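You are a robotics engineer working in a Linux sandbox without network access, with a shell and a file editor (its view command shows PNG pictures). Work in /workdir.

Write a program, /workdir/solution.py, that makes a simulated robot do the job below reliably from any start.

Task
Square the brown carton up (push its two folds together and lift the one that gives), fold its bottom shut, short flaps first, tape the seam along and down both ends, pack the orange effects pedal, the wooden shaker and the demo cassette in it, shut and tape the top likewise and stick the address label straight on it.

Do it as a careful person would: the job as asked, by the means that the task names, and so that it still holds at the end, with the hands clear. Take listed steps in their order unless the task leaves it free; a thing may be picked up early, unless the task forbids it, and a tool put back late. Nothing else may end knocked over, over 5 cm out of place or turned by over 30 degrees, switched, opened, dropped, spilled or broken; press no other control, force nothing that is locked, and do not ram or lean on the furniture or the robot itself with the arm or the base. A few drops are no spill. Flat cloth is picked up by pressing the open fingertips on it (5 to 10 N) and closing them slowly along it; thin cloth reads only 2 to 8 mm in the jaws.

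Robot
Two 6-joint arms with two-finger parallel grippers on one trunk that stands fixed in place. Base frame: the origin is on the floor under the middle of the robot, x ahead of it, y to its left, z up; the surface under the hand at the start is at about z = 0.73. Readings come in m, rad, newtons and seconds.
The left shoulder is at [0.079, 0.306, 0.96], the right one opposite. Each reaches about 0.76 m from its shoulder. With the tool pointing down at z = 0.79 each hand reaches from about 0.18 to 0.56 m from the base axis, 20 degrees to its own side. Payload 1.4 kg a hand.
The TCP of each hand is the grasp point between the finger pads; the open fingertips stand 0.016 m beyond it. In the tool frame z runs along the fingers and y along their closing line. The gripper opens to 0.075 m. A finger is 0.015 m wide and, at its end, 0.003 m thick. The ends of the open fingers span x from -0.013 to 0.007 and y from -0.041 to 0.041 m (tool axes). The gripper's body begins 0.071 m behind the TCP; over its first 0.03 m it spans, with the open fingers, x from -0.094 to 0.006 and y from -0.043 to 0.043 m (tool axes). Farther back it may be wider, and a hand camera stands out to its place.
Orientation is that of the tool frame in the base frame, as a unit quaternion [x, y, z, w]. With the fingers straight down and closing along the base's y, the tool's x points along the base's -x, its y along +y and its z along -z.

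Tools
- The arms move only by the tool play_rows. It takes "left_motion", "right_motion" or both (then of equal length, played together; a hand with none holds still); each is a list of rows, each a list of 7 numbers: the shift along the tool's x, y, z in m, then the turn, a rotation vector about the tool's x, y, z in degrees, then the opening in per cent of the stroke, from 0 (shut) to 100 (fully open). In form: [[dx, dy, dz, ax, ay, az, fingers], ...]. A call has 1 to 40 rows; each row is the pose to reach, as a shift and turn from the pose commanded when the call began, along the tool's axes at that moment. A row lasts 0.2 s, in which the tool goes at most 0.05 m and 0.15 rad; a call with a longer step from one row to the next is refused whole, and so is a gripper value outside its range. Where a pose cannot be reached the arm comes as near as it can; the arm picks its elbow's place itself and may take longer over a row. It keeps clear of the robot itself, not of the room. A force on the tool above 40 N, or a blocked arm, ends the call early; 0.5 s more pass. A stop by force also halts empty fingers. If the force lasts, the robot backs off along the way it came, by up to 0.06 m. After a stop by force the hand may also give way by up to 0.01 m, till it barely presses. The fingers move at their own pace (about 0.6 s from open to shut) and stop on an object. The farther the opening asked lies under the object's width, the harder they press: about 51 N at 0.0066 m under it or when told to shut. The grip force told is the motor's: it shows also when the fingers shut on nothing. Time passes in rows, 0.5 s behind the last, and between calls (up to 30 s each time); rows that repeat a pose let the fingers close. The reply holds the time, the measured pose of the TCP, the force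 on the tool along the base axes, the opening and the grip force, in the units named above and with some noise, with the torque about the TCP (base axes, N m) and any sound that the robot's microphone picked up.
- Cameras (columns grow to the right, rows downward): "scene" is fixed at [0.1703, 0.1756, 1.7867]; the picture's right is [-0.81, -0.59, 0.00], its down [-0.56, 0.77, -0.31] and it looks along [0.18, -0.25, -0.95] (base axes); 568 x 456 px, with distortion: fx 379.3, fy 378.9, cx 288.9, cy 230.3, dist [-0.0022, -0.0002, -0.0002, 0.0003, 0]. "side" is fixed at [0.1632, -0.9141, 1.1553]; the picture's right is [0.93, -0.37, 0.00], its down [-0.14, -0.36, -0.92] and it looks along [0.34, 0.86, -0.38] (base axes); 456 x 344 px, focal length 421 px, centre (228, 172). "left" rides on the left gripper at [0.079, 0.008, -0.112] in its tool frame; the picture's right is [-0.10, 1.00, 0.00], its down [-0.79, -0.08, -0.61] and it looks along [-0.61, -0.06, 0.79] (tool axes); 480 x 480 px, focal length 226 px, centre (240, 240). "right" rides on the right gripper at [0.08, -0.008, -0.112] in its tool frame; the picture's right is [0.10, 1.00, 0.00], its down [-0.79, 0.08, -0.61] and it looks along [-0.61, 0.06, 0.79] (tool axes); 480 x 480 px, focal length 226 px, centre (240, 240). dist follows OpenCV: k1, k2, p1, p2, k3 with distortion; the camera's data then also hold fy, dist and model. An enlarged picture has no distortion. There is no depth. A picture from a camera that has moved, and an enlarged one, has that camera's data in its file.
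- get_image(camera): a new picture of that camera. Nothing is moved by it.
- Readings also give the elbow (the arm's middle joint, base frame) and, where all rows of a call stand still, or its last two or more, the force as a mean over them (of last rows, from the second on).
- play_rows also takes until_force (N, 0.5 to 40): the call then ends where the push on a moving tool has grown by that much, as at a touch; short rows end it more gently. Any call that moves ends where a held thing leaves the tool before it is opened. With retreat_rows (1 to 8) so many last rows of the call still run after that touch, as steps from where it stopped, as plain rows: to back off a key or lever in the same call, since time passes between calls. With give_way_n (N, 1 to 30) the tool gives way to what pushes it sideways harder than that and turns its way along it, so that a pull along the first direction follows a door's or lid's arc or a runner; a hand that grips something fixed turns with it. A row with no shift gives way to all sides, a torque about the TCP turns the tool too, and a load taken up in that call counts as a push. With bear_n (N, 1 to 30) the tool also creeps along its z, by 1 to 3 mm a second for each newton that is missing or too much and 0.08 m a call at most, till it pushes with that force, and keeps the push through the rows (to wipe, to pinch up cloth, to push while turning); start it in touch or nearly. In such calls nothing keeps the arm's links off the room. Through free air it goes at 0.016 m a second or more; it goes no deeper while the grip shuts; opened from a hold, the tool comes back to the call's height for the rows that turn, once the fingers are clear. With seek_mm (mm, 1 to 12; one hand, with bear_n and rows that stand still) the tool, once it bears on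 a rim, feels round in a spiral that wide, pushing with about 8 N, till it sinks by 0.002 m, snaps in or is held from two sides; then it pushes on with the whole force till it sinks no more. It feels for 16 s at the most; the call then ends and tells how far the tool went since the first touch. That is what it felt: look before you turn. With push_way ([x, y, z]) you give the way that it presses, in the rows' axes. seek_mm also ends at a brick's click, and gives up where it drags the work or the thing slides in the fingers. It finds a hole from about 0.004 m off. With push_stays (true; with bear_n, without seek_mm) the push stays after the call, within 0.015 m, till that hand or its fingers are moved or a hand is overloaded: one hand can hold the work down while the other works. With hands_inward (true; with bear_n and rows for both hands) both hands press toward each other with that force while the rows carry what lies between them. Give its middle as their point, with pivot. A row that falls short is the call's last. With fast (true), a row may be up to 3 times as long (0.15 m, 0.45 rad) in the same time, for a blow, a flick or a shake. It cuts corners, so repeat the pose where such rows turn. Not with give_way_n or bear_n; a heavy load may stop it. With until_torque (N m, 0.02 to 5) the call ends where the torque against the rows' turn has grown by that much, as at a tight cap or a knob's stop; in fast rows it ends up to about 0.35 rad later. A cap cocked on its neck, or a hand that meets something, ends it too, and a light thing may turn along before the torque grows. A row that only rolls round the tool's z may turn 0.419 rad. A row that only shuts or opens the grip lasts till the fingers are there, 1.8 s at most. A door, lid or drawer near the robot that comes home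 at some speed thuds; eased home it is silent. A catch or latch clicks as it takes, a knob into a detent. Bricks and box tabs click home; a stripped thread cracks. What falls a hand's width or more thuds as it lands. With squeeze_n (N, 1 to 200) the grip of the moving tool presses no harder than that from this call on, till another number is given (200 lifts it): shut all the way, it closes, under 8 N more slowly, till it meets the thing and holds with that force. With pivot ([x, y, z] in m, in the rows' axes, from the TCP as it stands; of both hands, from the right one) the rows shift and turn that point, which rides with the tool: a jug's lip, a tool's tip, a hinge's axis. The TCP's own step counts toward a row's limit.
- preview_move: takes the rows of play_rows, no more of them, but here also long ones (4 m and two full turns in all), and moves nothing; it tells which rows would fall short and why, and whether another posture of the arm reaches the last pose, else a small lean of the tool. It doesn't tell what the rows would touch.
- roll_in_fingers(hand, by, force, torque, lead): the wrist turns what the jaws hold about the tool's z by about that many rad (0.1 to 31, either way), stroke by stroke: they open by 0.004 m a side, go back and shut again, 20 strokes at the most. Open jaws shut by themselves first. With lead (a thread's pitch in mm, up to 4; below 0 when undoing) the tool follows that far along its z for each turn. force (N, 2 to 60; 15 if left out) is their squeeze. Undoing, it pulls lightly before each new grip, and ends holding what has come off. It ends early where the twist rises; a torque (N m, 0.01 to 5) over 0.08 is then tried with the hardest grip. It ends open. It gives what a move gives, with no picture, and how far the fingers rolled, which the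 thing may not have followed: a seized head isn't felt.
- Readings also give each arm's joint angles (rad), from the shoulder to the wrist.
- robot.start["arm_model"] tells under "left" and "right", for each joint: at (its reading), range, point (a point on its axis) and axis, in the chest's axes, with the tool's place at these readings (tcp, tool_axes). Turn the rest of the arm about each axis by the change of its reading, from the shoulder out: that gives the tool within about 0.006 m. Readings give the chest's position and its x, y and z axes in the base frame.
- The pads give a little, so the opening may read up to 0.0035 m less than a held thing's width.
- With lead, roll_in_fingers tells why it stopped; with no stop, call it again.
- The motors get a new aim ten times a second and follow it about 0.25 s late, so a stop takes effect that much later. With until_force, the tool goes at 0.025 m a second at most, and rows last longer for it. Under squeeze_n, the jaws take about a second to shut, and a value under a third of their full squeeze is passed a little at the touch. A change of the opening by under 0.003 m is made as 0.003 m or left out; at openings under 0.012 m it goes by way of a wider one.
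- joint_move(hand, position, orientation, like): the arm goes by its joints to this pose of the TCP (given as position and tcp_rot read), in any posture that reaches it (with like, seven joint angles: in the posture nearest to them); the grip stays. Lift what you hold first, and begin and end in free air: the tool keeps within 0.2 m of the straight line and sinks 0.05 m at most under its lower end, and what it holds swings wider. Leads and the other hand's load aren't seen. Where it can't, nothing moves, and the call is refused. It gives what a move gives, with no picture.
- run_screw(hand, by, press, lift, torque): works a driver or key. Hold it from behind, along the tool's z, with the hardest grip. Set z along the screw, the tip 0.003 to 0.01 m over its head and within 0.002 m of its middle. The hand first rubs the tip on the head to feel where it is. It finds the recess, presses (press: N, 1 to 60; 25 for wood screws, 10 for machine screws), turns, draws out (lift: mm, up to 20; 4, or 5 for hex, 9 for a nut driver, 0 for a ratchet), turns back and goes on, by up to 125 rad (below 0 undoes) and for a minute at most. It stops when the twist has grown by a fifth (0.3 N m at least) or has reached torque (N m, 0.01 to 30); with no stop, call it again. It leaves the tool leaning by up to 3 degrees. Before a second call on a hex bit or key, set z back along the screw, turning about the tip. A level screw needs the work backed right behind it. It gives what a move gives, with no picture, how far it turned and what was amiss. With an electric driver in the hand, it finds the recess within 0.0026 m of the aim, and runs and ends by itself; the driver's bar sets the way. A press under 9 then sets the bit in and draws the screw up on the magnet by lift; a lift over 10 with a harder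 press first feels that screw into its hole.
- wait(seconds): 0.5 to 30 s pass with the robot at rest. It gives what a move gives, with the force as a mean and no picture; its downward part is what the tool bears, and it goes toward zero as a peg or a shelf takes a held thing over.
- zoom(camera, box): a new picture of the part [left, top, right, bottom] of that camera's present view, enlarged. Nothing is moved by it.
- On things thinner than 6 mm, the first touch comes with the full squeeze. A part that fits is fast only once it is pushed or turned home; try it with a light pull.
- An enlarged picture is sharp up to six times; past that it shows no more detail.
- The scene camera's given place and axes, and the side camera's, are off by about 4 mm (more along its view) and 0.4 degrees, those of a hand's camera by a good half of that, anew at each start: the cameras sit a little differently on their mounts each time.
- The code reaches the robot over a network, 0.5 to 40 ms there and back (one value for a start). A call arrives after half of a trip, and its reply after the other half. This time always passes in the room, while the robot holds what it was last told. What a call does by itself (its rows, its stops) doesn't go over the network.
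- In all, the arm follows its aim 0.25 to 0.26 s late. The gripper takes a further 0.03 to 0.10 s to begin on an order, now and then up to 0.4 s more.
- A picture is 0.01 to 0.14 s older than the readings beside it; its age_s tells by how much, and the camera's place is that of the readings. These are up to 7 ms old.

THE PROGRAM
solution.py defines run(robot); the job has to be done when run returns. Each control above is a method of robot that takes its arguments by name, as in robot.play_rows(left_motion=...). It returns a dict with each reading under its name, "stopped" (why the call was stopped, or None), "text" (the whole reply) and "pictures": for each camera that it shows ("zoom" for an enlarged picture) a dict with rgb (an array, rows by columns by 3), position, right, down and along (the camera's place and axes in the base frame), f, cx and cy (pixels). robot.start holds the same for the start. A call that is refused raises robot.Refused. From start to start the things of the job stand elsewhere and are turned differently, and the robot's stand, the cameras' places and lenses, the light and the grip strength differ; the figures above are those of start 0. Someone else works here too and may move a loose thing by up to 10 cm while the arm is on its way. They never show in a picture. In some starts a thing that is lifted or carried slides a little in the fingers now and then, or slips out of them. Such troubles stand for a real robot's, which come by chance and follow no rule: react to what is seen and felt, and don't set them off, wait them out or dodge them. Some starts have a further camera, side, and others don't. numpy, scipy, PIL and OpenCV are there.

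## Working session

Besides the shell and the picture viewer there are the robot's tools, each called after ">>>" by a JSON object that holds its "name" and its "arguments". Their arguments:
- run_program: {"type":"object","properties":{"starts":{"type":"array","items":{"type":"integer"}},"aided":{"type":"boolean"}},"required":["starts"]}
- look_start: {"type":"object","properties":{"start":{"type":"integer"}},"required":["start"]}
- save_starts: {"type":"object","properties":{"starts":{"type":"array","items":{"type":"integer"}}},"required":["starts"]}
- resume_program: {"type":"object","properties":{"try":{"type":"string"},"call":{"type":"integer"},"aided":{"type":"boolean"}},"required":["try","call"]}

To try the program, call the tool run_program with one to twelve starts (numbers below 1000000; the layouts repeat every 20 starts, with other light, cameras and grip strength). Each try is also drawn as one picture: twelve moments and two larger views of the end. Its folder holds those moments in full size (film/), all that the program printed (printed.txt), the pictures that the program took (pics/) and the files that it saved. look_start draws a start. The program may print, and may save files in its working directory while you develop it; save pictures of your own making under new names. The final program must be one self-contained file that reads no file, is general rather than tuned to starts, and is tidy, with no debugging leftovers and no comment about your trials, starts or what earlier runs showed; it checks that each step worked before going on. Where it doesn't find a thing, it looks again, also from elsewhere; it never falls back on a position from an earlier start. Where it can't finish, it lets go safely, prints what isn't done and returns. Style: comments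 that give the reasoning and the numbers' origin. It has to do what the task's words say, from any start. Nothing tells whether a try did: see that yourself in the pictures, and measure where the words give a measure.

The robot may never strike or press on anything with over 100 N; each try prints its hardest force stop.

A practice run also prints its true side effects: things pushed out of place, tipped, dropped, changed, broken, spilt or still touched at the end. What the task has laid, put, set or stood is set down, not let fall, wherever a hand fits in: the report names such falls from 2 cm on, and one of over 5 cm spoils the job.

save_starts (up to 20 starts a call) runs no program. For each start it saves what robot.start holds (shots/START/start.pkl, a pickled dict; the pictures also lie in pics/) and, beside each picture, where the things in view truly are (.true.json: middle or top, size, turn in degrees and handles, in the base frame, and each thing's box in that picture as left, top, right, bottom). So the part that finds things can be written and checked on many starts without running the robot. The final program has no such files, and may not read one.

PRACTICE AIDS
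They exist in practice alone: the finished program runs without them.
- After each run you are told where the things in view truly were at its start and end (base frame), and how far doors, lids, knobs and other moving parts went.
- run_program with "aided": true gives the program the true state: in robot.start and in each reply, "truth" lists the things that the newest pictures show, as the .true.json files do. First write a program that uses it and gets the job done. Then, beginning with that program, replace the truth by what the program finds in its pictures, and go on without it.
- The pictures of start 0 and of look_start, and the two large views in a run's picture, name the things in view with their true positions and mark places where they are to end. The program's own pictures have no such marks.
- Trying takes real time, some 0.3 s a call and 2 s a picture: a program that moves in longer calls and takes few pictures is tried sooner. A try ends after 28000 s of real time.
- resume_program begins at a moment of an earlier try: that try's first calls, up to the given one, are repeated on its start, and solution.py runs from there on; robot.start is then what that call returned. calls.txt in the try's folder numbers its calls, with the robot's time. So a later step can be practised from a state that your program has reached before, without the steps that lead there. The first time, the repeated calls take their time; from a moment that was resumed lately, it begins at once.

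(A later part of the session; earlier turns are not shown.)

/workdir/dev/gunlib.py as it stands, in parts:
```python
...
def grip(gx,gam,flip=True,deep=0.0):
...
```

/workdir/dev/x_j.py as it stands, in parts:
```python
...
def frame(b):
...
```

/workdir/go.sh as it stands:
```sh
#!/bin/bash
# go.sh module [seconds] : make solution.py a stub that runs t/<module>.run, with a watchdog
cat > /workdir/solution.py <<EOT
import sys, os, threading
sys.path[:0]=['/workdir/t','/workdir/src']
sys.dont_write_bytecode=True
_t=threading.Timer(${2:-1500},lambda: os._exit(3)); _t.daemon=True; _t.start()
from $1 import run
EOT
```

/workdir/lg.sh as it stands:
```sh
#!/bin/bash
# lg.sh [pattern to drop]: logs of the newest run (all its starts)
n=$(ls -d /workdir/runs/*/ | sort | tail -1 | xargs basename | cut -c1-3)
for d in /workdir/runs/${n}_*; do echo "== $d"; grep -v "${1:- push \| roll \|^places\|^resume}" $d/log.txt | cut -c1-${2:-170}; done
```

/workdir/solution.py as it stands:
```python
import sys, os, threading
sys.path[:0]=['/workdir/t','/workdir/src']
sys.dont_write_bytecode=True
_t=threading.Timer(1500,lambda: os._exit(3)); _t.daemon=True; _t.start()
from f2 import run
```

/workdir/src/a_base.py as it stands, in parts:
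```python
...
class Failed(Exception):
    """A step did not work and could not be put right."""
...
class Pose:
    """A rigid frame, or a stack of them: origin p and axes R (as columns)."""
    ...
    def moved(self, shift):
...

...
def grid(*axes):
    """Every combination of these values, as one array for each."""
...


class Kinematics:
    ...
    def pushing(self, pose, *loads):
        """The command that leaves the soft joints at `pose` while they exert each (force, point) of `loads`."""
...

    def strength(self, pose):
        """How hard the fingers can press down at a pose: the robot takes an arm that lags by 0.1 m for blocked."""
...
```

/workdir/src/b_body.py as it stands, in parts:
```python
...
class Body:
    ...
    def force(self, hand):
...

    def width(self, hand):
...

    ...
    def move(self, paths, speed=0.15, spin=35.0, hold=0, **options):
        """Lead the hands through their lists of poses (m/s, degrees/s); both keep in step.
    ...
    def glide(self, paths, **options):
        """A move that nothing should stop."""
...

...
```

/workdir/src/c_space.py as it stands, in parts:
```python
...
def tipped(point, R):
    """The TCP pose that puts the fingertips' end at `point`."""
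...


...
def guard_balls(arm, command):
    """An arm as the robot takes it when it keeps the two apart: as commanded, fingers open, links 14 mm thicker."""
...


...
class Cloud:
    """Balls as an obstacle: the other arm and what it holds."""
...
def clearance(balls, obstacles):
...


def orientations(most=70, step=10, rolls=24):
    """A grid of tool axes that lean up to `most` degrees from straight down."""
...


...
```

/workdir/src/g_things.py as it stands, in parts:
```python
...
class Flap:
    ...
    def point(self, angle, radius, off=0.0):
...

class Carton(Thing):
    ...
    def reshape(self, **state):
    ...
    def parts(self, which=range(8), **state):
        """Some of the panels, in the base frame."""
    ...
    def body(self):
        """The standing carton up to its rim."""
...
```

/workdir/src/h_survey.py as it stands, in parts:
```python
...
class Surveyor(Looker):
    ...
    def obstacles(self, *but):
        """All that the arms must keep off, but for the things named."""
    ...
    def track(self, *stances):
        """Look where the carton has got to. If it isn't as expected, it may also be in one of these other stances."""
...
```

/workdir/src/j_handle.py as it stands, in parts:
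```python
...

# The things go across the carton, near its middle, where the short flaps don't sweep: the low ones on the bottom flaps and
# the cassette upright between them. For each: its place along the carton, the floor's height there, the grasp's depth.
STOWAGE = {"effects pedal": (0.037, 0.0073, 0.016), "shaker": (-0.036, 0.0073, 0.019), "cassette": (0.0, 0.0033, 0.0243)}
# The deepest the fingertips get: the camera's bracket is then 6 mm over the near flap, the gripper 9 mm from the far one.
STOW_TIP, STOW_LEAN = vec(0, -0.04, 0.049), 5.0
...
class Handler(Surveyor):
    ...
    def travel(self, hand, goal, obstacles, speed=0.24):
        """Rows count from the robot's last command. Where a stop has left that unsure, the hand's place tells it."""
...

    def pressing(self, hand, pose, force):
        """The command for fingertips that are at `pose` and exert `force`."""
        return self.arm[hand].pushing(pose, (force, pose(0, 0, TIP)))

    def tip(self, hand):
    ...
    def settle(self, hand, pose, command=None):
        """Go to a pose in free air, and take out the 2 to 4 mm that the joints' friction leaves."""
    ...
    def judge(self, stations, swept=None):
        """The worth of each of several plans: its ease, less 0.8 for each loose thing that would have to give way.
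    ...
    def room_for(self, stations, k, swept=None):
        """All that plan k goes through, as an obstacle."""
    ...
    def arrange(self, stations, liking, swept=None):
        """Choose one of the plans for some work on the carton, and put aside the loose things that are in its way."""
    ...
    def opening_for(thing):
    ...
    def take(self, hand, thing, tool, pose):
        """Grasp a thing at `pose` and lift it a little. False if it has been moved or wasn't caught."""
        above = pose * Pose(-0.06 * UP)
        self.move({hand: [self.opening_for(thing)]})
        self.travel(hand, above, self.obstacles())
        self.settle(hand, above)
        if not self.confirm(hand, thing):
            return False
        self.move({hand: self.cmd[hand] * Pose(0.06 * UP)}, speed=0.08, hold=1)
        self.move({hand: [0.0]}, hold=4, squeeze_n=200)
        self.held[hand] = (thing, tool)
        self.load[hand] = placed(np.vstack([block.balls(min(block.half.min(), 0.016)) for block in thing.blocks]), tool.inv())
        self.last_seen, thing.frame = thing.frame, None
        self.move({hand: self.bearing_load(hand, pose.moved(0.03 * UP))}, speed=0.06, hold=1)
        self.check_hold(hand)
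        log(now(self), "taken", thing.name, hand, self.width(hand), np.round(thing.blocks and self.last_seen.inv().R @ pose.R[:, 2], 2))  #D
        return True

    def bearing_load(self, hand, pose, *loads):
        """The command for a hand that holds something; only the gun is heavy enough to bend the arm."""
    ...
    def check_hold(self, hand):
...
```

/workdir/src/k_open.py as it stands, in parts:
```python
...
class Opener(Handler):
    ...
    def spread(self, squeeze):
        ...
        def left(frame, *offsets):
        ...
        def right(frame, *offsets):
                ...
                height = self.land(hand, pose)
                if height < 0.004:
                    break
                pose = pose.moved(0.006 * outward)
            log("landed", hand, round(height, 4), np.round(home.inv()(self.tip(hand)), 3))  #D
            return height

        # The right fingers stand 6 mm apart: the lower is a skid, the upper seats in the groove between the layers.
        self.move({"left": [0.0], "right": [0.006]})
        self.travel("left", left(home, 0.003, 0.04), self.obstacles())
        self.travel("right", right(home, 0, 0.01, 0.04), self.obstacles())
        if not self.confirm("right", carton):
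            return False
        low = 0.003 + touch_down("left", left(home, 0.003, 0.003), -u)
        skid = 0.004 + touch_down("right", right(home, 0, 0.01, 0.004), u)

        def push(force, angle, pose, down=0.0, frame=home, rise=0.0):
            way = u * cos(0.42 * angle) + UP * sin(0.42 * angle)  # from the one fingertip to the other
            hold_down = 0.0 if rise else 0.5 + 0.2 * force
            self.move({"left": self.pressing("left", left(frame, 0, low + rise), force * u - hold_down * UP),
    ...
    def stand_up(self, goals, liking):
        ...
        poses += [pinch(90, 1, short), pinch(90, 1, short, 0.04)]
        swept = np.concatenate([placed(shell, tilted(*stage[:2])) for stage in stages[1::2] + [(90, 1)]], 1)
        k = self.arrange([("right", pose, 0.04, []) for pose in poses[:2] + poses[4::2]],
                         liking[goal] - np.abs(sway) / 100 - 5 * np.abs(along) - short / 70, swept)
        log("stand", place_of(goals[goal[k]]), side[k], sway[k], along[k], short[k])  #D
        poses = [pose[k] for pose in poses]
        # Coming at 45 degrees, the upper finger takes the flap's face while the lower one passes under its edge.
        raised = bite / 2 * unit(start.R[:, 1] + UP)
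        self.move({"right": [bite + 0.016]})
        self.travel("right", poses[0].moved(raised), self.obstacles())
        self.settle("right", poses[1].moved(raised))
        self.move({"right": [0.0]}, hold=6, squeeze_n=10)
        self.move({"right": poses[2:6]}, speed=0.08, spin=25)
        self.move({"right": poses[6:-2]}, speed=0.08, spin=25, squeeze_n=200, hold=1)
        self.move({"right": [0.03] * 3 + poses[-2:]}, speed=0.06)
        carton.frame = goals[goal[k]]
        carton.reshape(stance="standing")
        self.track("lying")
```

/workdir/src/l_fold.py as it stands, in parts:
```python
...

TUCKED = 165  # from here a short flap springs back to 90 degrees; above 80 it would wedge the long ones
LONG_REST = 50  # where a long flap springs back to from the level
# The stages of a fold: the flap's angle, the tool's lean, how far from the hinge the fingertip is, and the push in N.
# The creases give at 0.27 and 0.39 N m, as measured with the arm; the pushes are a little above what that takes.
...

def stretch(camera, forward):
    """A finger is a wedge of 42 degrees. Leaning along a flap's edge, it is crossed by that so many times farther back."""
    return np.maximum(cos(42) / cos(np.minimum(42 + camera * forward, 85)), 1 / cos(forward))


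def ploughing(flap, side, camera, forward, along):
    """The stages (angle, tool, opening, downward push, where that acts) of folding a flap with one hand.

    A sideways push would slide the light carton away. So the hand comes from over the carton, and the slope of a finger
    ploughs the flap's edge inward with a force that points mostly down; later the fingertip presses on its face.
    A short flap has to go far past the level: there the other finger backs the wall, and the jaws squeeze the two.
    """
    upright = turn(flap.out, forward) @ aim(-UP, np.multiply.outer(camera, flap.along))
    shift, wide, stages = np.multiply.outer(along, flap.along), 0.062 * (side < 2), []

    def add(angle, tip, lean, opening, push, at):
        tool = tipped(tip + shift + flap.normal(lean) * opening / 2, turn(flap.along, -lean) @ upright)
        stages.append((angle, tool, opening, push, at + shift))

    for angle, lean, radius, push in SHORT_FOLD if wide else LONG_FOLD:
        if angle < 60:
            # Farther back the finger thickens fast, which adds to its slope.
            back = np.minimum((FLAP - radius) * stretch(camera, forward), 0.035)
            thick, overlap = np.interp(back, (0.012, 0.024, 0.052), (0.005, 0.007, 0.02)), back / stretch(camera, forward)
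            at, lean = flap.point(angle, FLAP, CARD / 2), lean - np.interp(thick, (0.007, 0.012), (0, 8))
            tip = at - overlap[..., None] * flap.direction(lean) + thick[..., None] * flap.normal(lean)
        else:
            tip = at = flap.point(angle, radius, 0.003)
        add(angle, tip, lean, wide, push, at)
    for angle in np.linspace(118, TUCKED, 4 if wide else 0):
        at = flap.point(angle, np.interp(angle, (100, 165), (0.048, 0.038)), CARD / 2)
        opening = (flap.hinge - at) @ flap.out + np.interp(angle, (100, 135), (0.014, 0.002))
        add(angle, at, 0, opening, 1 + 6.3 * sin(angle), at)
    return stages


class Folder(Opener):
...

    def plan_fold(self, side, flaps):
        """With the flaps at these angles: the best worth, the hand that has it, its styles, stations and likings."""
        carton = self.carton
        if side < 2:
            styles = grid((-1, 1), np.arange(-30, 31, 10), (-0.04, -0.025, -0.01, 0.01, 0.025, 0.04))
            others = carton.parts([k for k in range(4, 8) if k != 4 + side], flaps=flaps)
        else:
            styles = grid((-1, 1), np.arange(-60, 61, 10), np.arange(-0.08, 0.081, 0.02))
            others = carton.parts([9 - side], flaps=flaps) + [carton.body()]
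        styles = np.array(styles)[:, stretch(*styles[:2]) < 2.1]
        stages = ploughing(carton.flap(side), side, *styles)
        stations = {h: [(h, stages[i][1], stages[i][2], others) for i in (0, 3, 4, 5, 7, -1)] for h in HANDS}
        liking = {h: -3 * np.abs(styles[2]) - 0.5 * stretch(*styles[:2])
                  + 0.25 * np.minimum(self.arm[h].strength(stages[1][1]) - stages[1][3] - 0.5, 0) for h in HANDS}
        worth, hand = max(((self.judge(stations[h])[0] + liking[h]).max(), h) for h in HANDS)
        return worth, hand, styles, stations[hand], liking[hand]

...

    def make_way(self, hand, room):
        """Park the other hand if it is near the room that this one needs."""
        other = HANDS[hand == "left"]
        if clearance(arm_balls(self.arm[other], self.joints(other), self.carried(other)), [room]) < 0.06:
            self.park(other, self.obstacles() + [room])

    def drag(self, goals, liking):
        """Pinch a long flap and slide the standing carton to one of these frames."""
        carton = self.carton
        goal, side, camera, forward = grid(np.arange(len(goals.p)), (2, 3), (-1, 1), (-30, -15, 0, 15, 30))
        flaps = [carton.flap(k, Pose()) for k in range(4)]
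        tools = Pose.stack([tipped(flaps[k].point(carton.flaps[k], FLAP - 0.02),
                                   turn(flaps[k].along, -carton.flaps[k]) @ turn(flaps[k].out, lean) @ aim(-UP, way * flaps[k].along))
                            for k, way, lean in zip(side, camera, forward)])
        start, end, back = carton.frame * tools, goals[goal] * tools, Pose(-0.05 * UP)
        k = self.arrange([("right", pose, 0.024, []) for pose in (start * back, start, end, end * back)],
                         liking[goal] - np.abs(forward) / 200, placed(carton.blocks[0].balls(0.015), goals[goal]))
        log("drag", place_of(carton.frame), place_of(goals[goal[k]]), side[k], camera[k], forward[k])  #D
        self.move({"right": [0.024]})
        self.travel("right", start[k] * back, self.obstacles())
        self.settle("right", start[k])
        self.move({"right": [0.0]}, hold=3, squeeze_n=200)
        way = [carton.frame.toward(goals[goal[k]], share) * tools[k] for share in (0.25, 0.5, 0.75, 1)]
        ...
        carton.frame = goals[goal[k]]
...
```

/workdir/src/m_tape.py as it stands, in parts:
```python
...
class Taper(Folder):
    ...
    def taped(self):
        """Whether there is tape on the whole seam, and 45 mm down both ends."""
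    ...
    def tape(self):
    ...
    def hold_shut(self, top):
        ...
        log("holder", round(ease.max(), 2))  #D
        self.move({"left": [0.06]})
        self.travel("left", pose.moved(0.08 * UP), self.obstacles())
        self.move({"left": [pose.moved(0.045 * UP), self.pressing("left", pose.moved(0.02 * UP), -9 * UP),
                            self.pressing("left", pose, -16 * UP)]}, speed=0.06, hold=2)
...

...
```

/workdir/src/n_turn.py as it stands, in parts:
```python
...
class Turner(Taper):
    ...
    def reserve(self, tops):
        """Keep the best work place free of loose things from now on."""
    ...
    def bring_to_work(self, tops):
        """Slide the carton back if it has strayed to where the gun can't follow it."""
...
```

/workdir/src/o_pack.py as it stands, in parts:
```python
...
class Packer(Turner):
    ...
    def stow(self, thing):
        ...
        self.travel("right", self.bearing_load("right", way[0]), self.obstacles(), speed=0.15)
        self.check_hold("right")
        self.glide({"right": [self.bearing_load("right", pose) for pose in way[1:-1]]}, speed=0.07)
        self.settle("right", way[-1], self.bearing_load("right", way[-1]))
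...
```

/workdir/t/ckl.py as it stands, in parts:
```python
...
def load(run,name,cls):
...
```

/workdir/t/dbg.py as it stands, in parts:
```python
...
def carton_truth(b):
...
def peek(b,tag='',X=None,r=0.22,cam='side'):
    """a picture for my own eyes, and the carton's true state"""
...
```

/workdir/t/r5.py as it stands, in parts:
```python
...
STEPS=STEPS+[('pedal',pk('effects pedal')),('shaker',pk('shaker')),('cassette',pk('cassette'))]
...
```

```bash
cd /workdir; grep "peek fold" runs/075_start5/log.txt | cut -c1-130 | head -24
python3 - <<'P'
s=open('src/l_fold.py').read()
s=s.replace('''TUCKED = 165  # from here a short flap springs back to 90 degrees; above 80 it would wedge the long ones
LONG_REST = 50  # where a long flap springs back to from the level
''','''# How far each flap is folded. A short one that springs back to under 82 degrees wedges the long ones, so the left one is
# tucked right in. The things in the carton leave the right one no room for that: it is held down instead.
FOLDS = (165, 133, 91, 91)
''')
s=s.replace('''def stretch(camera''','''def sprung(angle):
    """Where a flap springs back to from this angle, as measured on pictures."""
    return np.clip(0.59 * (angle - 8), 0, 90)


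def stretch(camera''')
s=s.replace('''0.062 * (side < 2), []''','''0.07 * (side < 2), []''')
s=s.replace('''np.linspace(118, TUCKED, 4 if wide else 0)''','''np.arange(117, FOLDS[side] + 1, 16)''')
s=s.replace('''(0.014, 0.002))''','''(0.022, 0.002))''')
a=s.index('    def plan_fold'); b=s.index('    def make_way')
s=s[:a]+'''    def close(self):
        """Fold the four flaps in, the short ones first."""
        for side in (1, 0, 2, 3):
            for _ in range(3):
                done = self.fold(side)
                self.track()
                if done:
                    break
            else:
                raise Failed("a flap does not fold")

    def plan_fold(self, side):
        """The hand that has the more room to fold a flap, its stages, and the room that these take."""
        carton = self.carton
        if side < 2:
            styles = grid((-1, 1), np.arange(-30, 31, 10), (-0.04, -0.025, -0.01, 0.01, 0.025, 0.04))
            others = carton.parts([k for k in range(4, 8) if k != 4 + side])
        else:
            styles = grid((-1, 1), np.arange(-60, 61, 10), np.arange(-0.08, 0.081 if side == 3 else -0.03, 0.02))
            others = carton.parts([9 - side]) + [carton.body()]
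        styles = np.array(styles)[:, stretch(*styles[:2]) < 2.1]
        stages, plans = ploughing(carton.flap(side), side, *styles), []
        for h in HANDS[:1] if side == 2 else HANDS:
            stations = [(h, stages[i][1], stages[i][2], others) for i in (0, 3, 4, 5, 7, -1)]
            liking = 0.25 * np.minimum(self.arm[h].strength(stages[1][1]) - stages[1][3] - 0.5, 0)
            liking -= 3 * np.abs(styles[2]) + 0.5 * stretch(*styles[:2])
            plans.append(((self.judge(stations)[0] + liking).max(), h, stations, liking))
        _, hand, stations, liking = max(plans)
        k = self.arrange(stations, liking)
        log("fold", side, hand, styles[:, k])  #D
        return hand, ploughing(carton.flap(side), side, *styles[:, k]), self.room_for(stations, k)

    def fold(self, side):
        """Fold one flap in, from wherever it stands. False if it doesn't come along."""
        carton, flap = self.carton, self.carton.flap(side)
        hand, stages, room = self.plan_fold(side)
        if side == 2:
            self.hold_short(Cloud("left arm", np.vstack([guard_balls(self.arm[hand], self.pressing(hand, tool, -push * UP))
                                                         for _, tool, _, push, _ in stages])), room)
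        else:
            self.make_way(hand, room)
        first = max(k for k, stage in enumerate(stages) if stage[0] <= carton.flaps[side])
        self.move({hand: [stages[0][2]]}, squeeze_n=200)
        self.travel(hand, stages[first][1].moved(0.04 * UP + 0.01 * flap.out), self.obstacles())
        self.move({hand: stages[first][1]}, speed=0.08)
        reached = first
        while reached < len(stages) and self.plough(hand, flap, *stages[reached]):
            reached += 1
        done = reached == len(stages)
        if done:
            for _, tool, self.grip[hand], _, _ in stages[-2:6:-1] if side < 2 else stages[6:4:-1]:
                self.move({hand: tool}, speed=0.06)
        rise = 0.1 * UP if side < 2 or not done else flap.point(45, 0.055, 0.03) - flap.point(68, 0.06)
        self.move({hand: [self.pose(hand), self.pose(hand).moved(rise)]}, speed=0.08)
        if side == 2:
            self.move({"right": self.cmd["right"].moved(0.09 * UP)}, speed=0.1)
        carton.flaps[side] = max(carton.flaps[side], sprung(stages[reached - (1 if done else 2)][0]) * (reached > 1))
        carton.reshape()
        return done

    def plough(self, hand, flap, angle, tool, opening, push, at):
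        """One stage of a fold. False if the flap doesn't come along, or the finger has slipped off it.

        The carton slides under a sideways push of 0.3 of its load. A hand that lags adds to that push, so it is
        made to catch up by a greater load.
        """
        self.grip[hand], slant = opening, np.interp(angle, (0, 12, 25, 55, 68, 90), (0.05, 0.19, 0.14, 0.11, 0.18, 0))
        for push in np.minimum(push + vec(0, 2, 4), self.arm[hand].strength(tool)):
            stopped = self.move({hand: self.arm[hand].pushing(tool, (-push * (UP + slant * flap.out), at))},
                                speed=0.08, spin=25, hold=1 + 2 * (angle > 130))
            behind, high = (self.pose(hand).p - tool.p) @ np.column_stack([flap.out, UP])
            log(now(self), f" push {angle} {push:.0f} {1000 * behind:.0f} {1000 * high:.0f} w {1000 * self.width(hand):.0f}/{1000 * opening:.0f}", np.round(self.force(hand) @ self.carton.frame.R), carton_truth(self))  #D
            if stopped and "blocked" in stopped:
                return False
            if not 0 < angle < 95 or high + min(behind, 0.01) < 0.005:
                break
        return -0.03 < high < (0.008 if angle == FOLDS[2] else 0.02) and (angle < 60 or behind < 0.015)

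    def hold_short(self, *keep_off):
        """Hold the right short flap down with the right hand, near the far wall, where the near flap doesn't come."""
        carton, flap = self.carton, self.carton.flap(1)
        flaps = [panel for angle in (0, 30, 60, 90) for panel in carton.parts([6], flaps=np.full(4, angle))] + carton.parts([7])
        poses = tipped(flap.point(93, 0.042, CARD / 2) + 0.038 * flap.along, orientations(40))
        k = self.arrange([("right", pose, 0.0, flaps + [carton.body()]) for pose in (poses, poses.moved(0.09 * UP))],
                         np.minimum(clearance(guard_balls(self.arm["right"], poses), keep_off) / 0.01, 2) - poses.R[:, 2, 2])
        self.make_way("right", self.room_for([("right", poses, 0.0, [])], k))
        self.move({"right": [0.0]})
        self.travel("right", poses[k].moved(0.09 * UP), self.obstacles())
        self.settle("right", poses[k].moved(0.025 * UP))
        self.move({"right": self.pressing("right", poses[k], -2 * UP)}, speed=0.05, hold=1)
        peek(self, f"short held {np.round(1000 * (self.pose('right').p - poses[k].p) @ carton.frame.R)} {poses[k].R[:, 2] @ carton.frame.R}")  #D

'''+s[b:]
open('src/l_fold.py','w').write(s)

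s=open('src/j_handle.py').read()
s=s.replace('''# The things go across the carton, near its middle, where the short flaps don't sweep: the low ones on the bottom flaps and
# the cassette upright between them.''','''# The things go across the carton, where the short flaps don't sweep: the low ones on the bottom flaps and the cassette
# upright between them.''')
s=s.replace('''(0.037, 0.0073, 0.016), "shaker": (-0.036, 0.0073, 0.019), "cassette": (0.0, 0.0033, 0.0243)''','''(0.046, 0.0073, 0.016), "shaker": (-0.028, 0.0073, 0.019), "cassette": (0.011, 0.0033, 0.0243)''')
open('src/j_handle.py','w').write(s)

s=open('src/o_pack.py').read()
a=s.index('        self.glide({"right": [self.bearing_load("right", pose) for pose in way[1:-1]]'); b=s.index('        self.check_hold("right")\n        log("release"')
s=s[:a]+'''        # The arm's errors are taken out while the thing still hangs free; once it touches, it would drag the carton along.
        for k, pose in enumerate(way[1:]):
            error = self.cmd["right"].p - self.pose("right").p
            self.glide({"right": pose.moved(error)}, speed=0.07, hold=k > 0)
        for _ in range(2):
            high = self.tip("right")[2] - BENCH - STOW_TIP[2]
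            if high > 0.001:
                self.move({"right": self.cmd["right"].moved(-min(high, 0.008) * UP)}, speed=0.04, hold=1)
'''+s[b:]
s=s.replace("for k, pose in enumerate(way[1:]):","for pose in way[1:]:").replace("speed=0.07, hold=k > 0)","speed=0.07, hold=1)")
s=s.replace("error = self.cmd[\"right\"].p - self.pose(\"right\").p\n","error = np.clip(self.cmd[\"right\"].p - self.pose(\"right\").p, -0.012, 0.012)\n")
open('src/o_pack.py','w').write(s)
P
cat > t/f2.py <<'P'
from f1 import *
def after(b):
    c=b.carton; c.frame=c.frame*Pose((0,-0.03,0)); c.reshape(sealed=True,flaps=np.zeros(4)); b.track(); b.reserve((T2,)); b.bring_to_work((T2,))
def one(s):
    def f(b): log('done',b.fold(s)); b.track()
    return f
S=S+[('after',after)]+STEPS[-3:]+[('f%d'%s,one(s)) for s in (1,0,2,3)]+[('bring2',lambda b:b.bring_to_work((T2,)))]
def run(robot): stages(robot,Dev,S)
P
cat > t/p14.py <<'P'
from ckl import *
from o_pack import *
builtins.carton_truth=lambda b:''
b=load('085','cassette',Packer)
builtins.log=lambda *a: print(*a) if 'push' not in str(a) else 0
for s in (1,0,2,3):
    try: print(b.fold(s),b.carton.flaps)
    except Failed as e: print(e)
P
cd t; timeout 200 python3 p14.py
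```

```text
[168 t=254] peek fold 0 7 [-2. -2. -9.] [-0.4 -0.2  5.9] th=87 lbf=93 rbf=86 [0.366, -0.194, 0.857] -73 90
[170 t=256] peek fold 12 14 [ -3.   2. -12.] [ 0.1 -1.6 11.8] th=87 fbf=12 lbf=92 rbf=86 btf=3 [0.369, -0.192, 0.857] -73 90
[172 t=257] peek fold 25 12 [-2. -5. -8.] [ 0.2 -1.8 10.3] th=87 fbf=18 lbf=88 rbf=86 btf=4 ftf=-3 [0.371, -0.192, 0.856] -73 90
[174 t=258] peek fold 40 8 [-3. -4. -7.] [-1.4 -1.8  6.5] th=88 fbf=35 lbf=88 rbf=86 btf=4 ftf=-2 [0.371, -0.192, 0.856] -73 90
[176 t=259] peek fold 55 7 [ -4.  -4. -10.] [ 0.3 -1.2  5. ] th=88 fbf=53 lbf=89 rbf=86 btf=4 ftf=-2 [0.371, -0.192, 0.857] -73 90
[178 t=261] peek fold 68 8 [ -4. -12.  -4.] [-0.3 -2.4  8.4] th=88 fbf=59 lbf=89 rbf=86 btf=5 ftf=-3 [0.373, -0.191, 0.856] -73 90
[180 t=262] peek fold 68 10 [-5. -9. -8.] [ 1.4 -0.2  8.8] th=87 fbf=67 lbf=89 rbf=87 btf=6 ftf=-3 [0.373, -0.191, 0.856] -73 90
[182 t=263] peek fold 80 7 [ -4.  -3. -10.] [0.6 0.7 6.8] th=87 fbf=90 lbf=90 rbf=90 btf=3 [0.37, -0.192, 0.856] -73 90
[184 t=265] peek fold 91 9 [1. 0. 0.] [0.2 0.7 9.3] th=87 fbf=90 lbf=90 rbf=90 btf=3 [0.37, -0.192, 0.856] -73 90
[194 t=282] peek fold 0 7 [ 1. -3. -4.] [-1.7 -1.3  6.1] th=87 fbf=49 lbf=89 rbf=86 btf=2 [0.37, -0.192, 0.857] -73 90
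[196 t=284] peek fold 12 12 [ 1. -1. -6.] [-0.4  1.4 11.8] th=88 bbf=6 fbf=49 lbf=89 rbf=87 [0.367, -0.193, 0.856] -73 90
[198 t=285] peek fold 25 12 [ 1.  3. -2.] [-0.6  3.3 10.8] th=88 bbf=14 fbf=49 lbf=89 rbf=87 btf=-2 ftf=3 [0.365, -0.194, 0.856] -
[200 t=286] peek fold 40 8 [1. 9. 8.] [-0.5  3.2  8.8] th=88 bbf=16 fbf=49 lbf=88 rbf=87 btf=-4 ftf=8 [0.356, -0.197, 0.856] -74 9
[202 t=287] peek fold 40 10 [1. 9. 7.] [-1.   2.5 10.3] th=88 bbf=17 fbf=49 lbf=88 rbf=87 btf=-4 ftf=8 [0.356, -0.197, 0.856] -74 
[204 t=288] peek fold 40 12 [ 1.  2. -0.] [ 0.  -0.2 12.3] th=88 bbf=31 fbf=49 lbf=88 rbf=88 btf=4 [0.366, -0.195, 0.857] -74 90
[206 t=289] peek fold 55 7 [ 1. -6. -9.] [-1.1  1.5  4.7] th=88 bbf=56 fbf=49 lbf=88 rbf=88 ftf=3 [0.362, -0.197, 0.856] -73 90
[208 t=291] peek fold 68 8 [ 0. -5. -9.] [-0.4  0.8  4.7] th=88 bbf=69 fbf=49 lbf=88 rbf=89 ftf=4 [0.357, -0.198, 0.856] -74 90
[210 t=292] peek fold 80 7 [ 1. -2. -4.] [-0.8 -0.8  4.4] th=88 bbf=78 fbf=49 lbf=88 rbf=89 ftf=4 [0.357, -0.198, 0.856] -74 90
[212 t=294] peek fold 91 9 [ 2. -0. -4.] [-1.3 -0.9  6.7] th=88 bbf=90 fbf=49 lbf=90 rbf=90 ftf=3 [0.359, -0.198, 0.856] -74 90
arrange 19 0.7 1.36 [1.0, 0.83, 0.7, 0.71, 0.8, 0.73]
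fold 1 right [-1.    10.    -0.025]
False [0. 0. 0. 0.]
arrange 59 0.55 1.24 [0.97, 0.57, 0.55, 0.91, 0.87, 0.69]
fold 0 right [1.   0.   0.04]
False [0. 0. 0. 0.]
arrange 21 0.92 1.53 [1.0, 1.0, 0.92, 1.0, 1.0, 1.0]
fold 2 left [-1.   50.   -0.08]
arrange 152 0.8 1.44 [0.8, 1.0]
False [0. 0. 0. 0.]
arrange 157 0.57 1.26 [1.0, 1.0, 0.57, 0.73, 1.0, 1.0]
fold 3 right [ 1. 20.  0.]
False [0. 0. 0. 0.]
```

```bash
cd /workdir; ./go.sh f2
```

```text
(no output)
```

>>> {"name": "resume_program", "arguments": {"try": "085_start5", "call": 348, "aided": true}}

```text
start 5: the program ran to its end; ended at 868 s after 195 calls; force stops 0; side effects: none; picture: runs/086_start5/film.png
truly, at the start (base frame, m): brown carton middle [0.475, -0.085, 0.732], turned -90.0 degrees; orange effects pedal middle [0.336, 0.144, 0.749], turned 178.0 degrees; brown carton inside top [0.43, -0.085, 0.808], turned -90.0 degrees; wooden shaker middle [0.465, 0.149, 0.748], turned -112.0 degrees; demo cassette middle [0.665, -0.16, 0.765], turned -88.0 degrees; address label middle [0.6, 0.155, 0.805], turned -90.0 degrees; woofer middle [0.415, 0.465, 0.759], turned -90.0 degrees; brass thumb nut middle [0.395, 0.563, 0.737], turned -90.0 degrees; brown carton front bottom flap middle [0.386, -0.085, 0.732], turned to 0.0 degrees (shut 90.0, open 0.0); brown carton left bottom flap middle [0.39, -0.055, 0.738], turned to 0.0 degrees (shut 90.0, open 0.0); brown carton back bottom flap middle [0.386, -0.235, 0.741], turned to 0.0 degrees (shut 90.0, open 0.0); woofer ring middle [0.415, 0.345, 0.735], turned -90.0 degrees; brown carton right bottom flap middle [0.39, -0.265, 0.734], turned to -0.0 degrees (shut 90.0, open 0.0); brown carton left wall middle [0.475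, -0.055, 0.738], turned to 2.0 degrees (shut 90.0, open 0.0); brown carton back wall middle [0.475, -0.235, 0.741], turned to 178.0 degrees (shut 90.0, open 0.0); brown carton right wall middle [0.475, -0.265, 0.734], turned to 2.0 degrees (shut 90.0, open 0.0)
truly, at the end (base frame, m): brown carton middle [0.497, -0.114, 0.782], turned -54.0 degrees; orange effects pedal middle [0.462, -0.206, 0.757], turned 129.0 degrees; wooden shaker middle [0.414, -0.15, 0.754], turned 127.0 degrees; demo cassette middle [0.44, -0.169, 0.769], turned 37.0 degrees; address label middle [0.6, 0.155, 0.805], turned -90.0 degrees; brown carton back top flap middle [0.398, -0.19, 0.858], turned to 48.3 degrees (shut 90.0, open 0.0); brown carton right top flap middle [0.475, -0.216, 0.83], turned to 88.0 degrees (shut 90.0, open 0.0); brown carton back wall middle [0.375, -0.207, 0.782], turned to 91.5 degrees (shut 90.0, open 0.0); brown carton front top flap middle [0.474, -0.13, 0.859], turned to 46.6 degrees (shut 90.0, open 0.0); brown carton right wall middle [0.499, -0.247, 0.782], turned to 88.5 degrees (shut 90.0, open 0.0); brown carton left top flap middle [0.396, -0.104, 0.831], turned to 87.9 degrees (shut 90.0, open 0.0); brown carton left wall middle [0.373, -0.074, 0.782], turned to 88.5 degrees (shut 90.0, open 0.0); brown carton front bottom flap middle [0.466, -0.136, 0.732], turned to 90.0 degrees (shut 90.0, open 0.0); woofer ring middle [0.415, 0.345, 0.735], turned -90.0 degrees; red tape gun middle [0.675, -0.422, 0.759], turned 94.0 degrees
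truly, parts that move: brown carton front bottom flap turns from 90 (shut) to 0 (open) degrees: 0 at the start, 0 to 90.1 on the way, 90 at the end; brown carton left bottom flap turns from 90 (shut) to 0 (open) degrees: 0 at the start, 0 to 89.9 on the way, 89.7 at the end; brown carton back bottom flap turns from 90 (shut) to 0 (open) degrees: 0 at the start, 0 to 90.2 on the way, 90 at the end; brown carton right bottom flap turns from 90 (shut) to 0 (open) degrees: -0 at the start, -0 to 89.9 on the way, 89.7 at the end; brown carton left wall turns from 90 (shut) to 0 (open) degrees: 2 at the start, 2 to 88.5 on the way, 88.5 at the end; brown carton back wall turns from 90 (shut) to 0 (open) degrees: 178 at the start, 91.5 to 178 on the way, 91.5 at the end; brown carton right wall turns from 90 (shut) to 0 (open) degrees: 2 at the start, 2 to 88.5 on the way, 88.5 at the end; brown carton right top flap turns from 90 (shut) to 0 (open) degrees: 0 at the start, 0 to 116.8 on the way, 88 at the end
```

```bash
cd /workdir; ./lg.sh '^xx' 200 | sed 's/ [blfr]bf=90//g'
```

```text
== /workdir/runs/086_start5
resume /workdir/ck/557.40_1.6676_1.0385.pkl 557.40_1.6675_1.0386
confirm effects pedal 0.69 [-2.5  3.  -0.3]
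[356 t=574] taken effects pedal right 0.0396 [ 0.28  0.   -0.96]
stow effects pedal -10 0.219 0.94 [0.33 0.37 0.4  0.43 0.48 0.58]
resync right 0.012 0.02
release [ 46. -38.  49.] [ 1.6  0.7 -0.8] 0.0396
camera [-0.0031 -0.0638  0.349 ]
    orange effects pedal [ 46. -11.  27.] 0 0
    wooden shaker [-258.  210.   18.] -52 0
    demo cassette [109. 231.  35.] -28 0
[372 t=603] track 0.97 [  0.402  -0.174 -60.89 ] 89 [0. 0. 0. 0.] | true th=88 [0.471, -0.137, 0.782] -62 90 err [-1. -1.  1.] 1.1
MARK pedal call 373 t=604 real 32
shift shaker left 3.79 [  0.4636   0.1487 157.9518] [ 0.4   0.12 60.  ]
confirm shaker 0.99 [ 1.1  1.6 -0.1]
[382 t=616] taken shaker left 0.0353 [-0.5   0.   -0.87]
confirm shaker 0.95 [-0.2  3.6 -0.5]
[400 t=646] taken shaker right 0.0353 [ 0.22  0.   -0.98]
stow shaker -5 0.224 0.68 [0.24 0.31 0.38 0.44 0.52 0.63]
release [-28. -39.  50.] [ 0.  -0.1 -0.6] 0.0353
camera [-0.004  -0.0614  0.3507]
    orange effects pedal [55. -6. 27.] 1 0
    wooden shaker [-25. -10.  25.] 1 11
    demo cassette [116. 236.  35.] -27 0
[415 t=672] track 0.97 [  0.402  -0.173 -60.994] 89 [0. 0. 0. 0.] | true th=88 [0.471, -0.137, 0.782] -62 90 err [-1. -1.  1.] 1.0
MARK shaker call 416 t=673 real 45
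confirm cassette 0.83 [ 3.9 -0.  -1.3]
[425 t=688] taken cassette right 0.0162 [ 0.09 -0.5  -0.86]
stow cassette -10 0.243 0.73 [0.26 0.32 0.38 0.44 0.49 0.61]
release [ 10. -38.  49.] [-0.7  0.7 -0.8] 0.0162
camera [-0.003  -0.0613  0.3504]
    orange effects pedal [56. -6. 27.] 1 0
    wooden shaker [-24. -10.  25.] 1 11
    demo cassette [11. -0. 39.] 90 0
[440 t=716] track 0.96 [  0.402  -0.174 -60.955] 89 [0. 0. 0. 0.] | true th=88 [0.471, -0.137, 0.782] -62 90 err [-1. -1.  1.] 1.0
MARK cassette call 441 t=718 real 28
arrange 19 0.7 1.36 [1.0, 0.83, 0.7, 0.71, 0.8, 0.73]
fold 1 right [-1.    10.    -0.025]
[445 t=723]  push 0 5 -3 -1 w 70/70 [ 0. -0.  4.] th=88 [0.471, -0.137, 0.782] -62 90
[446 t=724]  push 12 10 -4 -2 w 70/70 [ 1. -1.  8.] th=88 rtf=12 [0.471, -0.137, 0.782] -62 90
[447 t=725]  push 25 7 0 2 w 70/70 [ 2. -0.  4.] th=88 rtf=20 [0.47, -0.136, 0.782] -62 90
[448 t=726]  push 40 5 1 5 w 70/70 [ 1. -1.  4.] th=88 rtf=33 [0.47, -0.136, 0.782] -62 90
[449 t=727]  push 40 7 -2 2 w 70/70 [ 1. -1.  5.] th=88 rtf=36 [0.47, -0.136, 0.782] -62 90
[450 t=728]  push 55 4 -0 7 w 70/70 [ 1. -0.  3.] th=88 rtf=48 [0.47, -0.136, 0.782] -62 90
[451 t=729]  push 55 6 -4 0 w 70/70 [-1. -1.  5.] th=88 rtf=54 [0.47, -0.136, 0.782] -62 90
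[452 t=730]  push 72 6 -6 -1 w 70/70 [1. 0. 2.] th=88 rtf=73 [0.47, -0.136, 0.782] -62 90
[453 t=732]  push 87 6 -4 -0 w 70/70 [ 0. -1.  3.] th=88 rtf=84 [0.47, -0.136, 0.782] -62 90
[454 t=734]  push 100 6 -4 1 w 70/70 [-0. -1.  1.] th=88 rtf=93 [0.47, -0.136, 0.782] -62 90
[455 t=735]  push 117 7 -3 2 w 53/53 [-1. -1.  3.] th=88 rtf=108 [0.471, -0.137, 0.782] -61 90
[456 t=736]  push 133 6 -1 9 w 36/36 [-0.  0.  8.] th=88 rtf=117 [0.47, -0.134, 0.782] -62 90
done True
[461 t=742] track 0.95 [  0.401  -0.17  -60.816] 89 [ 0. 74.  0.  0.] | true th=88 rtf=62 [0.47, -0.133, 0.782] -62 90 err [-1. -2.  1.] 1.2
MARK f1 call 462 t=744 real 18
arrange 59 0.57 1.26 [0.99, 0.59, 0.57, 0.91, 0.87, 0.69]
fold 0 right [1.   0.   0.04]
[466 t=750]  push 0 5 -3 -3 w 70/70 [-0. -0.  2.] th=88 rtf=62 [0.47, -0.133, 0.782] -62 90
[467 t=752]  push 12 10 -4 -5 w 69/70 [-2. -1.  6.] th=88 ltf=12 rtf=62 [0.47, -0.133, 0.782] -62 90
[468 t=753]  push 25 7 3 -0 w 70/70 [-3.  1.  4.] th=88 ltf=19 rtf=62 [0.47, -0.134, 0.782] -62 90
[469 t=754]  push 40 5 4 5 w 70/70 [-4. -1.  2.] th=88 ltf=31 rtf=62 [0.47, -0.134, 0.782] -62 90
[470 t=754]  push 40 7 1 1 w 70/70 [-1.  1.  4.] th=88 ltf=34 rtf=62 [0.47, -0.134, 0.782] -62 90
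[471 t=755]  push 55 4 2 6 w 70/70 [-1. -1.  4.] th=88 ltf=47 rtf=62 [0.47, -0.134, 0.782] -62 90
[472 t=756]  push 55 6 -2 -1 w 70/70 [-1.  1.  2.] th=88 ltf=53 rtf=62 [0.47, -0.134, 0.782] -62 90
[473 t=758]  push 72 6 -3 3 w 70/70 [-0.  2.  4.] th=88 ltf=66 rtf=62 [0.47, -0.134, 0.782] -62 90
[474 t=759]  push 87 6 -2 3 w 70/70 [0. 1. 4.] th=88 ltf=79 rtf=62 [0.47, -0.134, 0.782] -62 90
[475 t=761]  push 100 6 -2 5 w 70/70 [ 1. -1.  3.] th=88 ltf=88 rtf=62 [0.47, -0.134, 0.782] -62 90
[476 t=762]  push 117 7 -2 6 w 54/53 [1. 1. 4.] th=88 ltf=105 rtf=62 [0.468, -0.131, 0.782] -62 90
[477 t=763]  push 133 6 1 10 w 36/36 [0. 0. 5.] th=88 ltf=116 rtf=62 [0.467, -0.132, 0.782] -63 90
[478 t=764]  push 149 4 -1 14 w 24/24 [ 0. -0.  6.] th=88 ltf=130 rtf=62 [0.468, -0.135, 0.782] -63 90
[479 t=766]   !! stopped in row 4 (right hand): the held thing left the tool; the commanded pose is now the measured one
[479 t=766]  push 165 3 -3 16 w 13/13 [-1.  0. -1.] th=88 ltf=151 rtf=62 [0.469, -0.137, 0.782] -63 90
done True
[486 t=775] track 0.96 [  0.4    -0.172 -62.461] 89 [90. 74.  0.  0.] | true th=88 ltf=80 rtf=62 [0.469, -0.137, 0.782] -63 90 err [-1. -2.  1.] 0.5
MARK f0 call 487 t=776 real 24
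arrange 21 0.92 1.53 [1.0, 1.0, 0.92, 1.0, 1.0, 1.0]
fold 2 left [-1.   50.   -0.08]
arrange 152 0.77 1.42 [0.77, 1.0]
[493 t=786] peek short held [-2. -0.  2.] [-0.0075  0.1735 -0.9848] th=88 ltf=80 rtf=87 [0.469, -0.137, 0.782] -63 90
[497 t=794]  push 0 7 4 -13 w 0/0 [-1. -1.  5.] th=88 ltf=80 rtf=87 [0.469, -0.137, 0.782] -63 90
[498 t=796]  push 12 14 1 -17 w 0/0 [ 1. -2. 10.] th=88 btf=14 ltf=80 rtf=87 [0.469, -0.137, 0.782] -63 90
[499 t=797]  push 25 12 9 -13 w 0/0 [ 1. -2.  9.] th=88 btf=20 ltf=80 rtf=87 [0.469, -0.137, 0.782] -63 90
[500 t=798]  push 40 8 21 -5 w 0/0 [-1. -3.  7.] th=88 btf=26 ltf=81 rtf=87 [0.469, -0.137, 0.782] -63 90
[501 t=799]  push 40 10 19 -6 w 0/0 [-1. -4. 10.] th=88 btf=28 ltf=81 rtf=87 [0.47, -0.137, 0.782] -64 90
[502 t=800]  push 55 7 10 -7 w 0/0 [ 0. -2.  4.] th=88 btf=46 ltf=85 rtf=88 [0.473, -0.138, 0.782] -65 90
[503 t=802]  push 68 8 18 -1 w 0/0 [-1. -3.  9.] th=88 btf=50 ltf=86 rtf=88 [0.473, -0.138, 0.782] -65 90
[504 t=802]  push 68 10 16 -4 w 0/0 [ 1. -3.  9.] th=88 btf=54 ltf=86 rtf=88 [0.474, -0.138, 0.782] -65 90
[505 t=803]  push 68 12 12 -12 w 0/0 [ 1. -3.  8.] th=88 btf=72 ltf=88 rtf=89 [0.474, -0.138, 0.782] -65 90
[506 t=805]  push 80 7 1 -9 w 0/0 [0. 0. 6.] th=88 btf=90 ltf=90 rtf=90 [0.474, -0.138, 0.782] -65 90
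[507 t=806]  push 91 9 2 0 w 0/0 [-0.  0.  9.] th=88 btf=90 ltf=90 rtf=90 [0.474, -0.138, 0.782] -65 90
done True
[514 t=819] track 0.96 [  0.403  -0.171 -64.634] 89 [90. 74. 49.  0.] | true th=88 btf=48 ltf=85 rtf=88 [0.474, -0.138, 0.782] -65 90 err [-1. -2.  1.] 0.4
MARK f2 call 515 t=821 real 32
arrange 124 0.41 1.13 [1.0, 0.92, 0.41, 0.47, 0.76, 0.76]
fold 3 left [  1.   -20.     0.06]
[519 t=828]  push 0 7 -6 -3 w 0/0 [1. 0. 7.] th=88 btf=48 ltf=85 rtf=88 [0.474, -0.138, 0.782] -65 90
[520 t=830]  push 12 14 -8 -6 w 0/0 [ 0.  2. 13.] th=88 btf=48 ftf=14 ltf=85 rtf=88 [0.474, -0.138, 0.782] -65 90
[521 t=831]  push 25 12 1 -2 w 0/0 [ 1.  3. 11.] th=88 btf=48 ftf=20 ltf=86 rtf=88 [0.474, -0.138, 0.782] -65 90
[522 t=832]  push 40 8 6 5 w 0/0 [0. 4. 7.] th=88 btf=48 ftf=27 ltf=86 rtf=88 [0.47, -0.137, 0.782] -64 90
[523 t=833]  push 40 10 -8 -6 w 0/0 [-1. -1.  9.] th=88 btf=48 ftf=42 ltf=88 rtf=88 [0.47, -0.137, 0.782] -64 90
[524 t=834]  push 55 7 -6 -5 w 0/0 [-0.  1.  4.] th=88 btf=48 ftf=56 ltf=88 rtf=88 [0.47, -0.137, 0.782] -64 90
[525 t=836]  push 68 8 -4 -9 w 0/0 [-0.  2.  4.] th=88 btf=48 ftf=72 ltf=89 rtf=88 [0.469, -0.137, 0.782] -64 90
[526 t=837]  push 80 7 -1 -3 w 0/0 [-0.  1.  5.] th=88 btf=48 ftf=80 ltf=89 rtf=89 [0.469, -0.137, 0.782] -63 90
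[527 t=838]  push 91 9 1 -2 w 0/0 [-1.  1.  6.] th=88 btf=48 ftf=90 ltf=90 rtf=90 [0.469, -0.137, 0.782] -63 90
done True
[532 t=847] track 0.97 [  0.4    -0.171 -63.192] 89 [90. 74. 49. 49.] | true th=88 btf=48 ftf=47 ltf=88 rtf=88 [0.469, -0.137, 0.782] -63 90 err [-0. -1.  1.] -0.2
MARK f3 call 533 t=848 real 19
places [  0.4    -0.171 -63.192] [0.76 0.76]
places [  0.44  -0.16 -54.  ] [1.43 1.28]
arrange 17 1.0 1.6 [1.0, 1.0, 1.0, 1.0]
drag [  0.3995  -0.1708 -63.1919] [  0.44  -0.16 -54.  ] 3 1 0
[542 t=864] track 0.97 [  0.434  -0.159 -54.03 ] 89 [90. 74. 49. 49.] | true th=88 btf=48 ftf=47 ltf=88 rtf=88 [0.497, -0.114, 0.782] -54 90 err [ 0. -2.  1.] -0.0
places [  0.434  -0.159 -54.03 ] [1.33 1.33]
places [  0.44  -0.16 -54.  ] [1.43 1.28]
MARK bring2 call 543 t=868 real 16
```

```bash
cd /workdir
python3 - <<'P'
s=open('src/j_handle.py').read()
s=s.replace('''    def pressing(self, hand, pose, force):''','''    def reach(self, hand, goal, opening):
        """Take an empty hand to a pose. Its jaws open only there, where the room for that is known."""
        if opening < self.grip[hand]:
            self.move({hand: [opening]}, squeeze_n=200)
        self.travel(hand, goal, self.obstacles())
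        if opening > self.grip[hand]:
            self.move({hand: [opening]}, squeeze_n=200)

    def pressing(self, hand, pose, force):''')
s=s.replace('''        self.move({hand: [self.opening_for(thing)]})
        self.travel(hand, above, self.obstacles())
''','''        self.reach(hand, above, self.opening_for(thing))
''')
open('src/j_handle.py','w').write(s)

s=open('src/k_open.py').read()
s=s.replace('''        self.move({"left": [0.0], "right": [0.006]})
        self.travel("left", left(home, 0.003, 0.04), self.obstacles())
        self.travel("right", right(home, 0, 0.01, 0.04), self.obstacles())
''','''        self.reach("left", left(home, 0.003, 0.04), 0.0)
        self.reach("right", right(home, 0, 0.01, 0.04), 0.006)
''')
s=s.replace('''        self.move({"right": [bite + 0.016]})
        self.travel("right", poses[0].moved(raised), self.obstacles())
''','''        self.reach("right", poses[0].moved(raised), bite + 0.016)
''')
open('src/k_open.py','w').write(s)

s=open('src/l_fold.py').read()
s=s.replace('''        self.move({hand: [stages[0][2]]}, squeeze_n=200)
        self.travel(hand, stages[first][1].moved(0.04 * UP + 0.01 * flap.out), self.obstacles())
''','''        self.reach(hand, stages[first][1].moved(0.04 * UP + 0.01 * flap.out), stages[0][2])
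''')
s=s.replace('''        done = reached == len(stages)
''','''        done = reached == len(stages) and (side > 1 or self.tuck(hand, flap, FOLDS[side]))
''')
s=s.replace('''hold=1 + 2 * (angle > 130))''','''hold=1)''')
s=s.replace('''        return -0.03 < high < (0.008 if angle == FOLDS[2] else 0.02) and (angle < 60 or behind < 0.015)
''','''        return -0.03 < high < (0.011 if angle < 100 else 0.025)

    def tuck(self, hand, flap, angle):
        """Squeeze a short flap on to this angle. The pad's friction on the wall keeps the hand higher than was asked."""
        depth = (flap.hinge - self.tip(hand))[2]
        opening = depth * np.tan((180 - angle) * DEG) + 0.001
        for _ in range(2):
            self.move({hand: [opening]}, hold=2)
        log(now(self), f" tuck {depth:.4f} w {1000 * self.width(hand):.1f}/{1000 * opening:.1f}", np.round(self.force(hand) @ self.carton.frame.R), np.round(1000 * (flap.hinge - self.tip(hand))[2]), carton_truth(self))  #D
        return depth > 0.012 and self.width(hand) < opening + 0.003
''')
s=s.replace('''        self.move({"right": [0.0]})
        self.travel("right", poses[k].moved(0.09 * UP), self.obstacles())
''','''        self.reach("right", poses[k].moved(0.09 * UP), 0.0)
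''')
s=s.replace('''        self.move({"right": [0.024]})
        self.travel("right", start[k] * back, self.obstacles())
''','''        self.reach("right", start[k] * back, 0.024)
''')
open('src/l_fold.py','w').write(s)

s=open('src/m_tape.py').read()
s=s.replace('''        self.move({"left": [0.06]})
        self.travel("left", pose.moved(0.08 * UP), self.obstacles())
''','''        self.reach("left", pose.moved(0.08 * UP), 0.06)
''')
open('src/m_tape.py','w').write(s)
P
cat > t/f3.py <<'P'
from f2 import *
def tape2(b): b.tape(); b.track(); log('taped',b.taped())
S=S+[('tape2',tape2)]
def run(robot): stages(robot,Dev,S)
P
./go.sh f3
```

```text
(no output)
```

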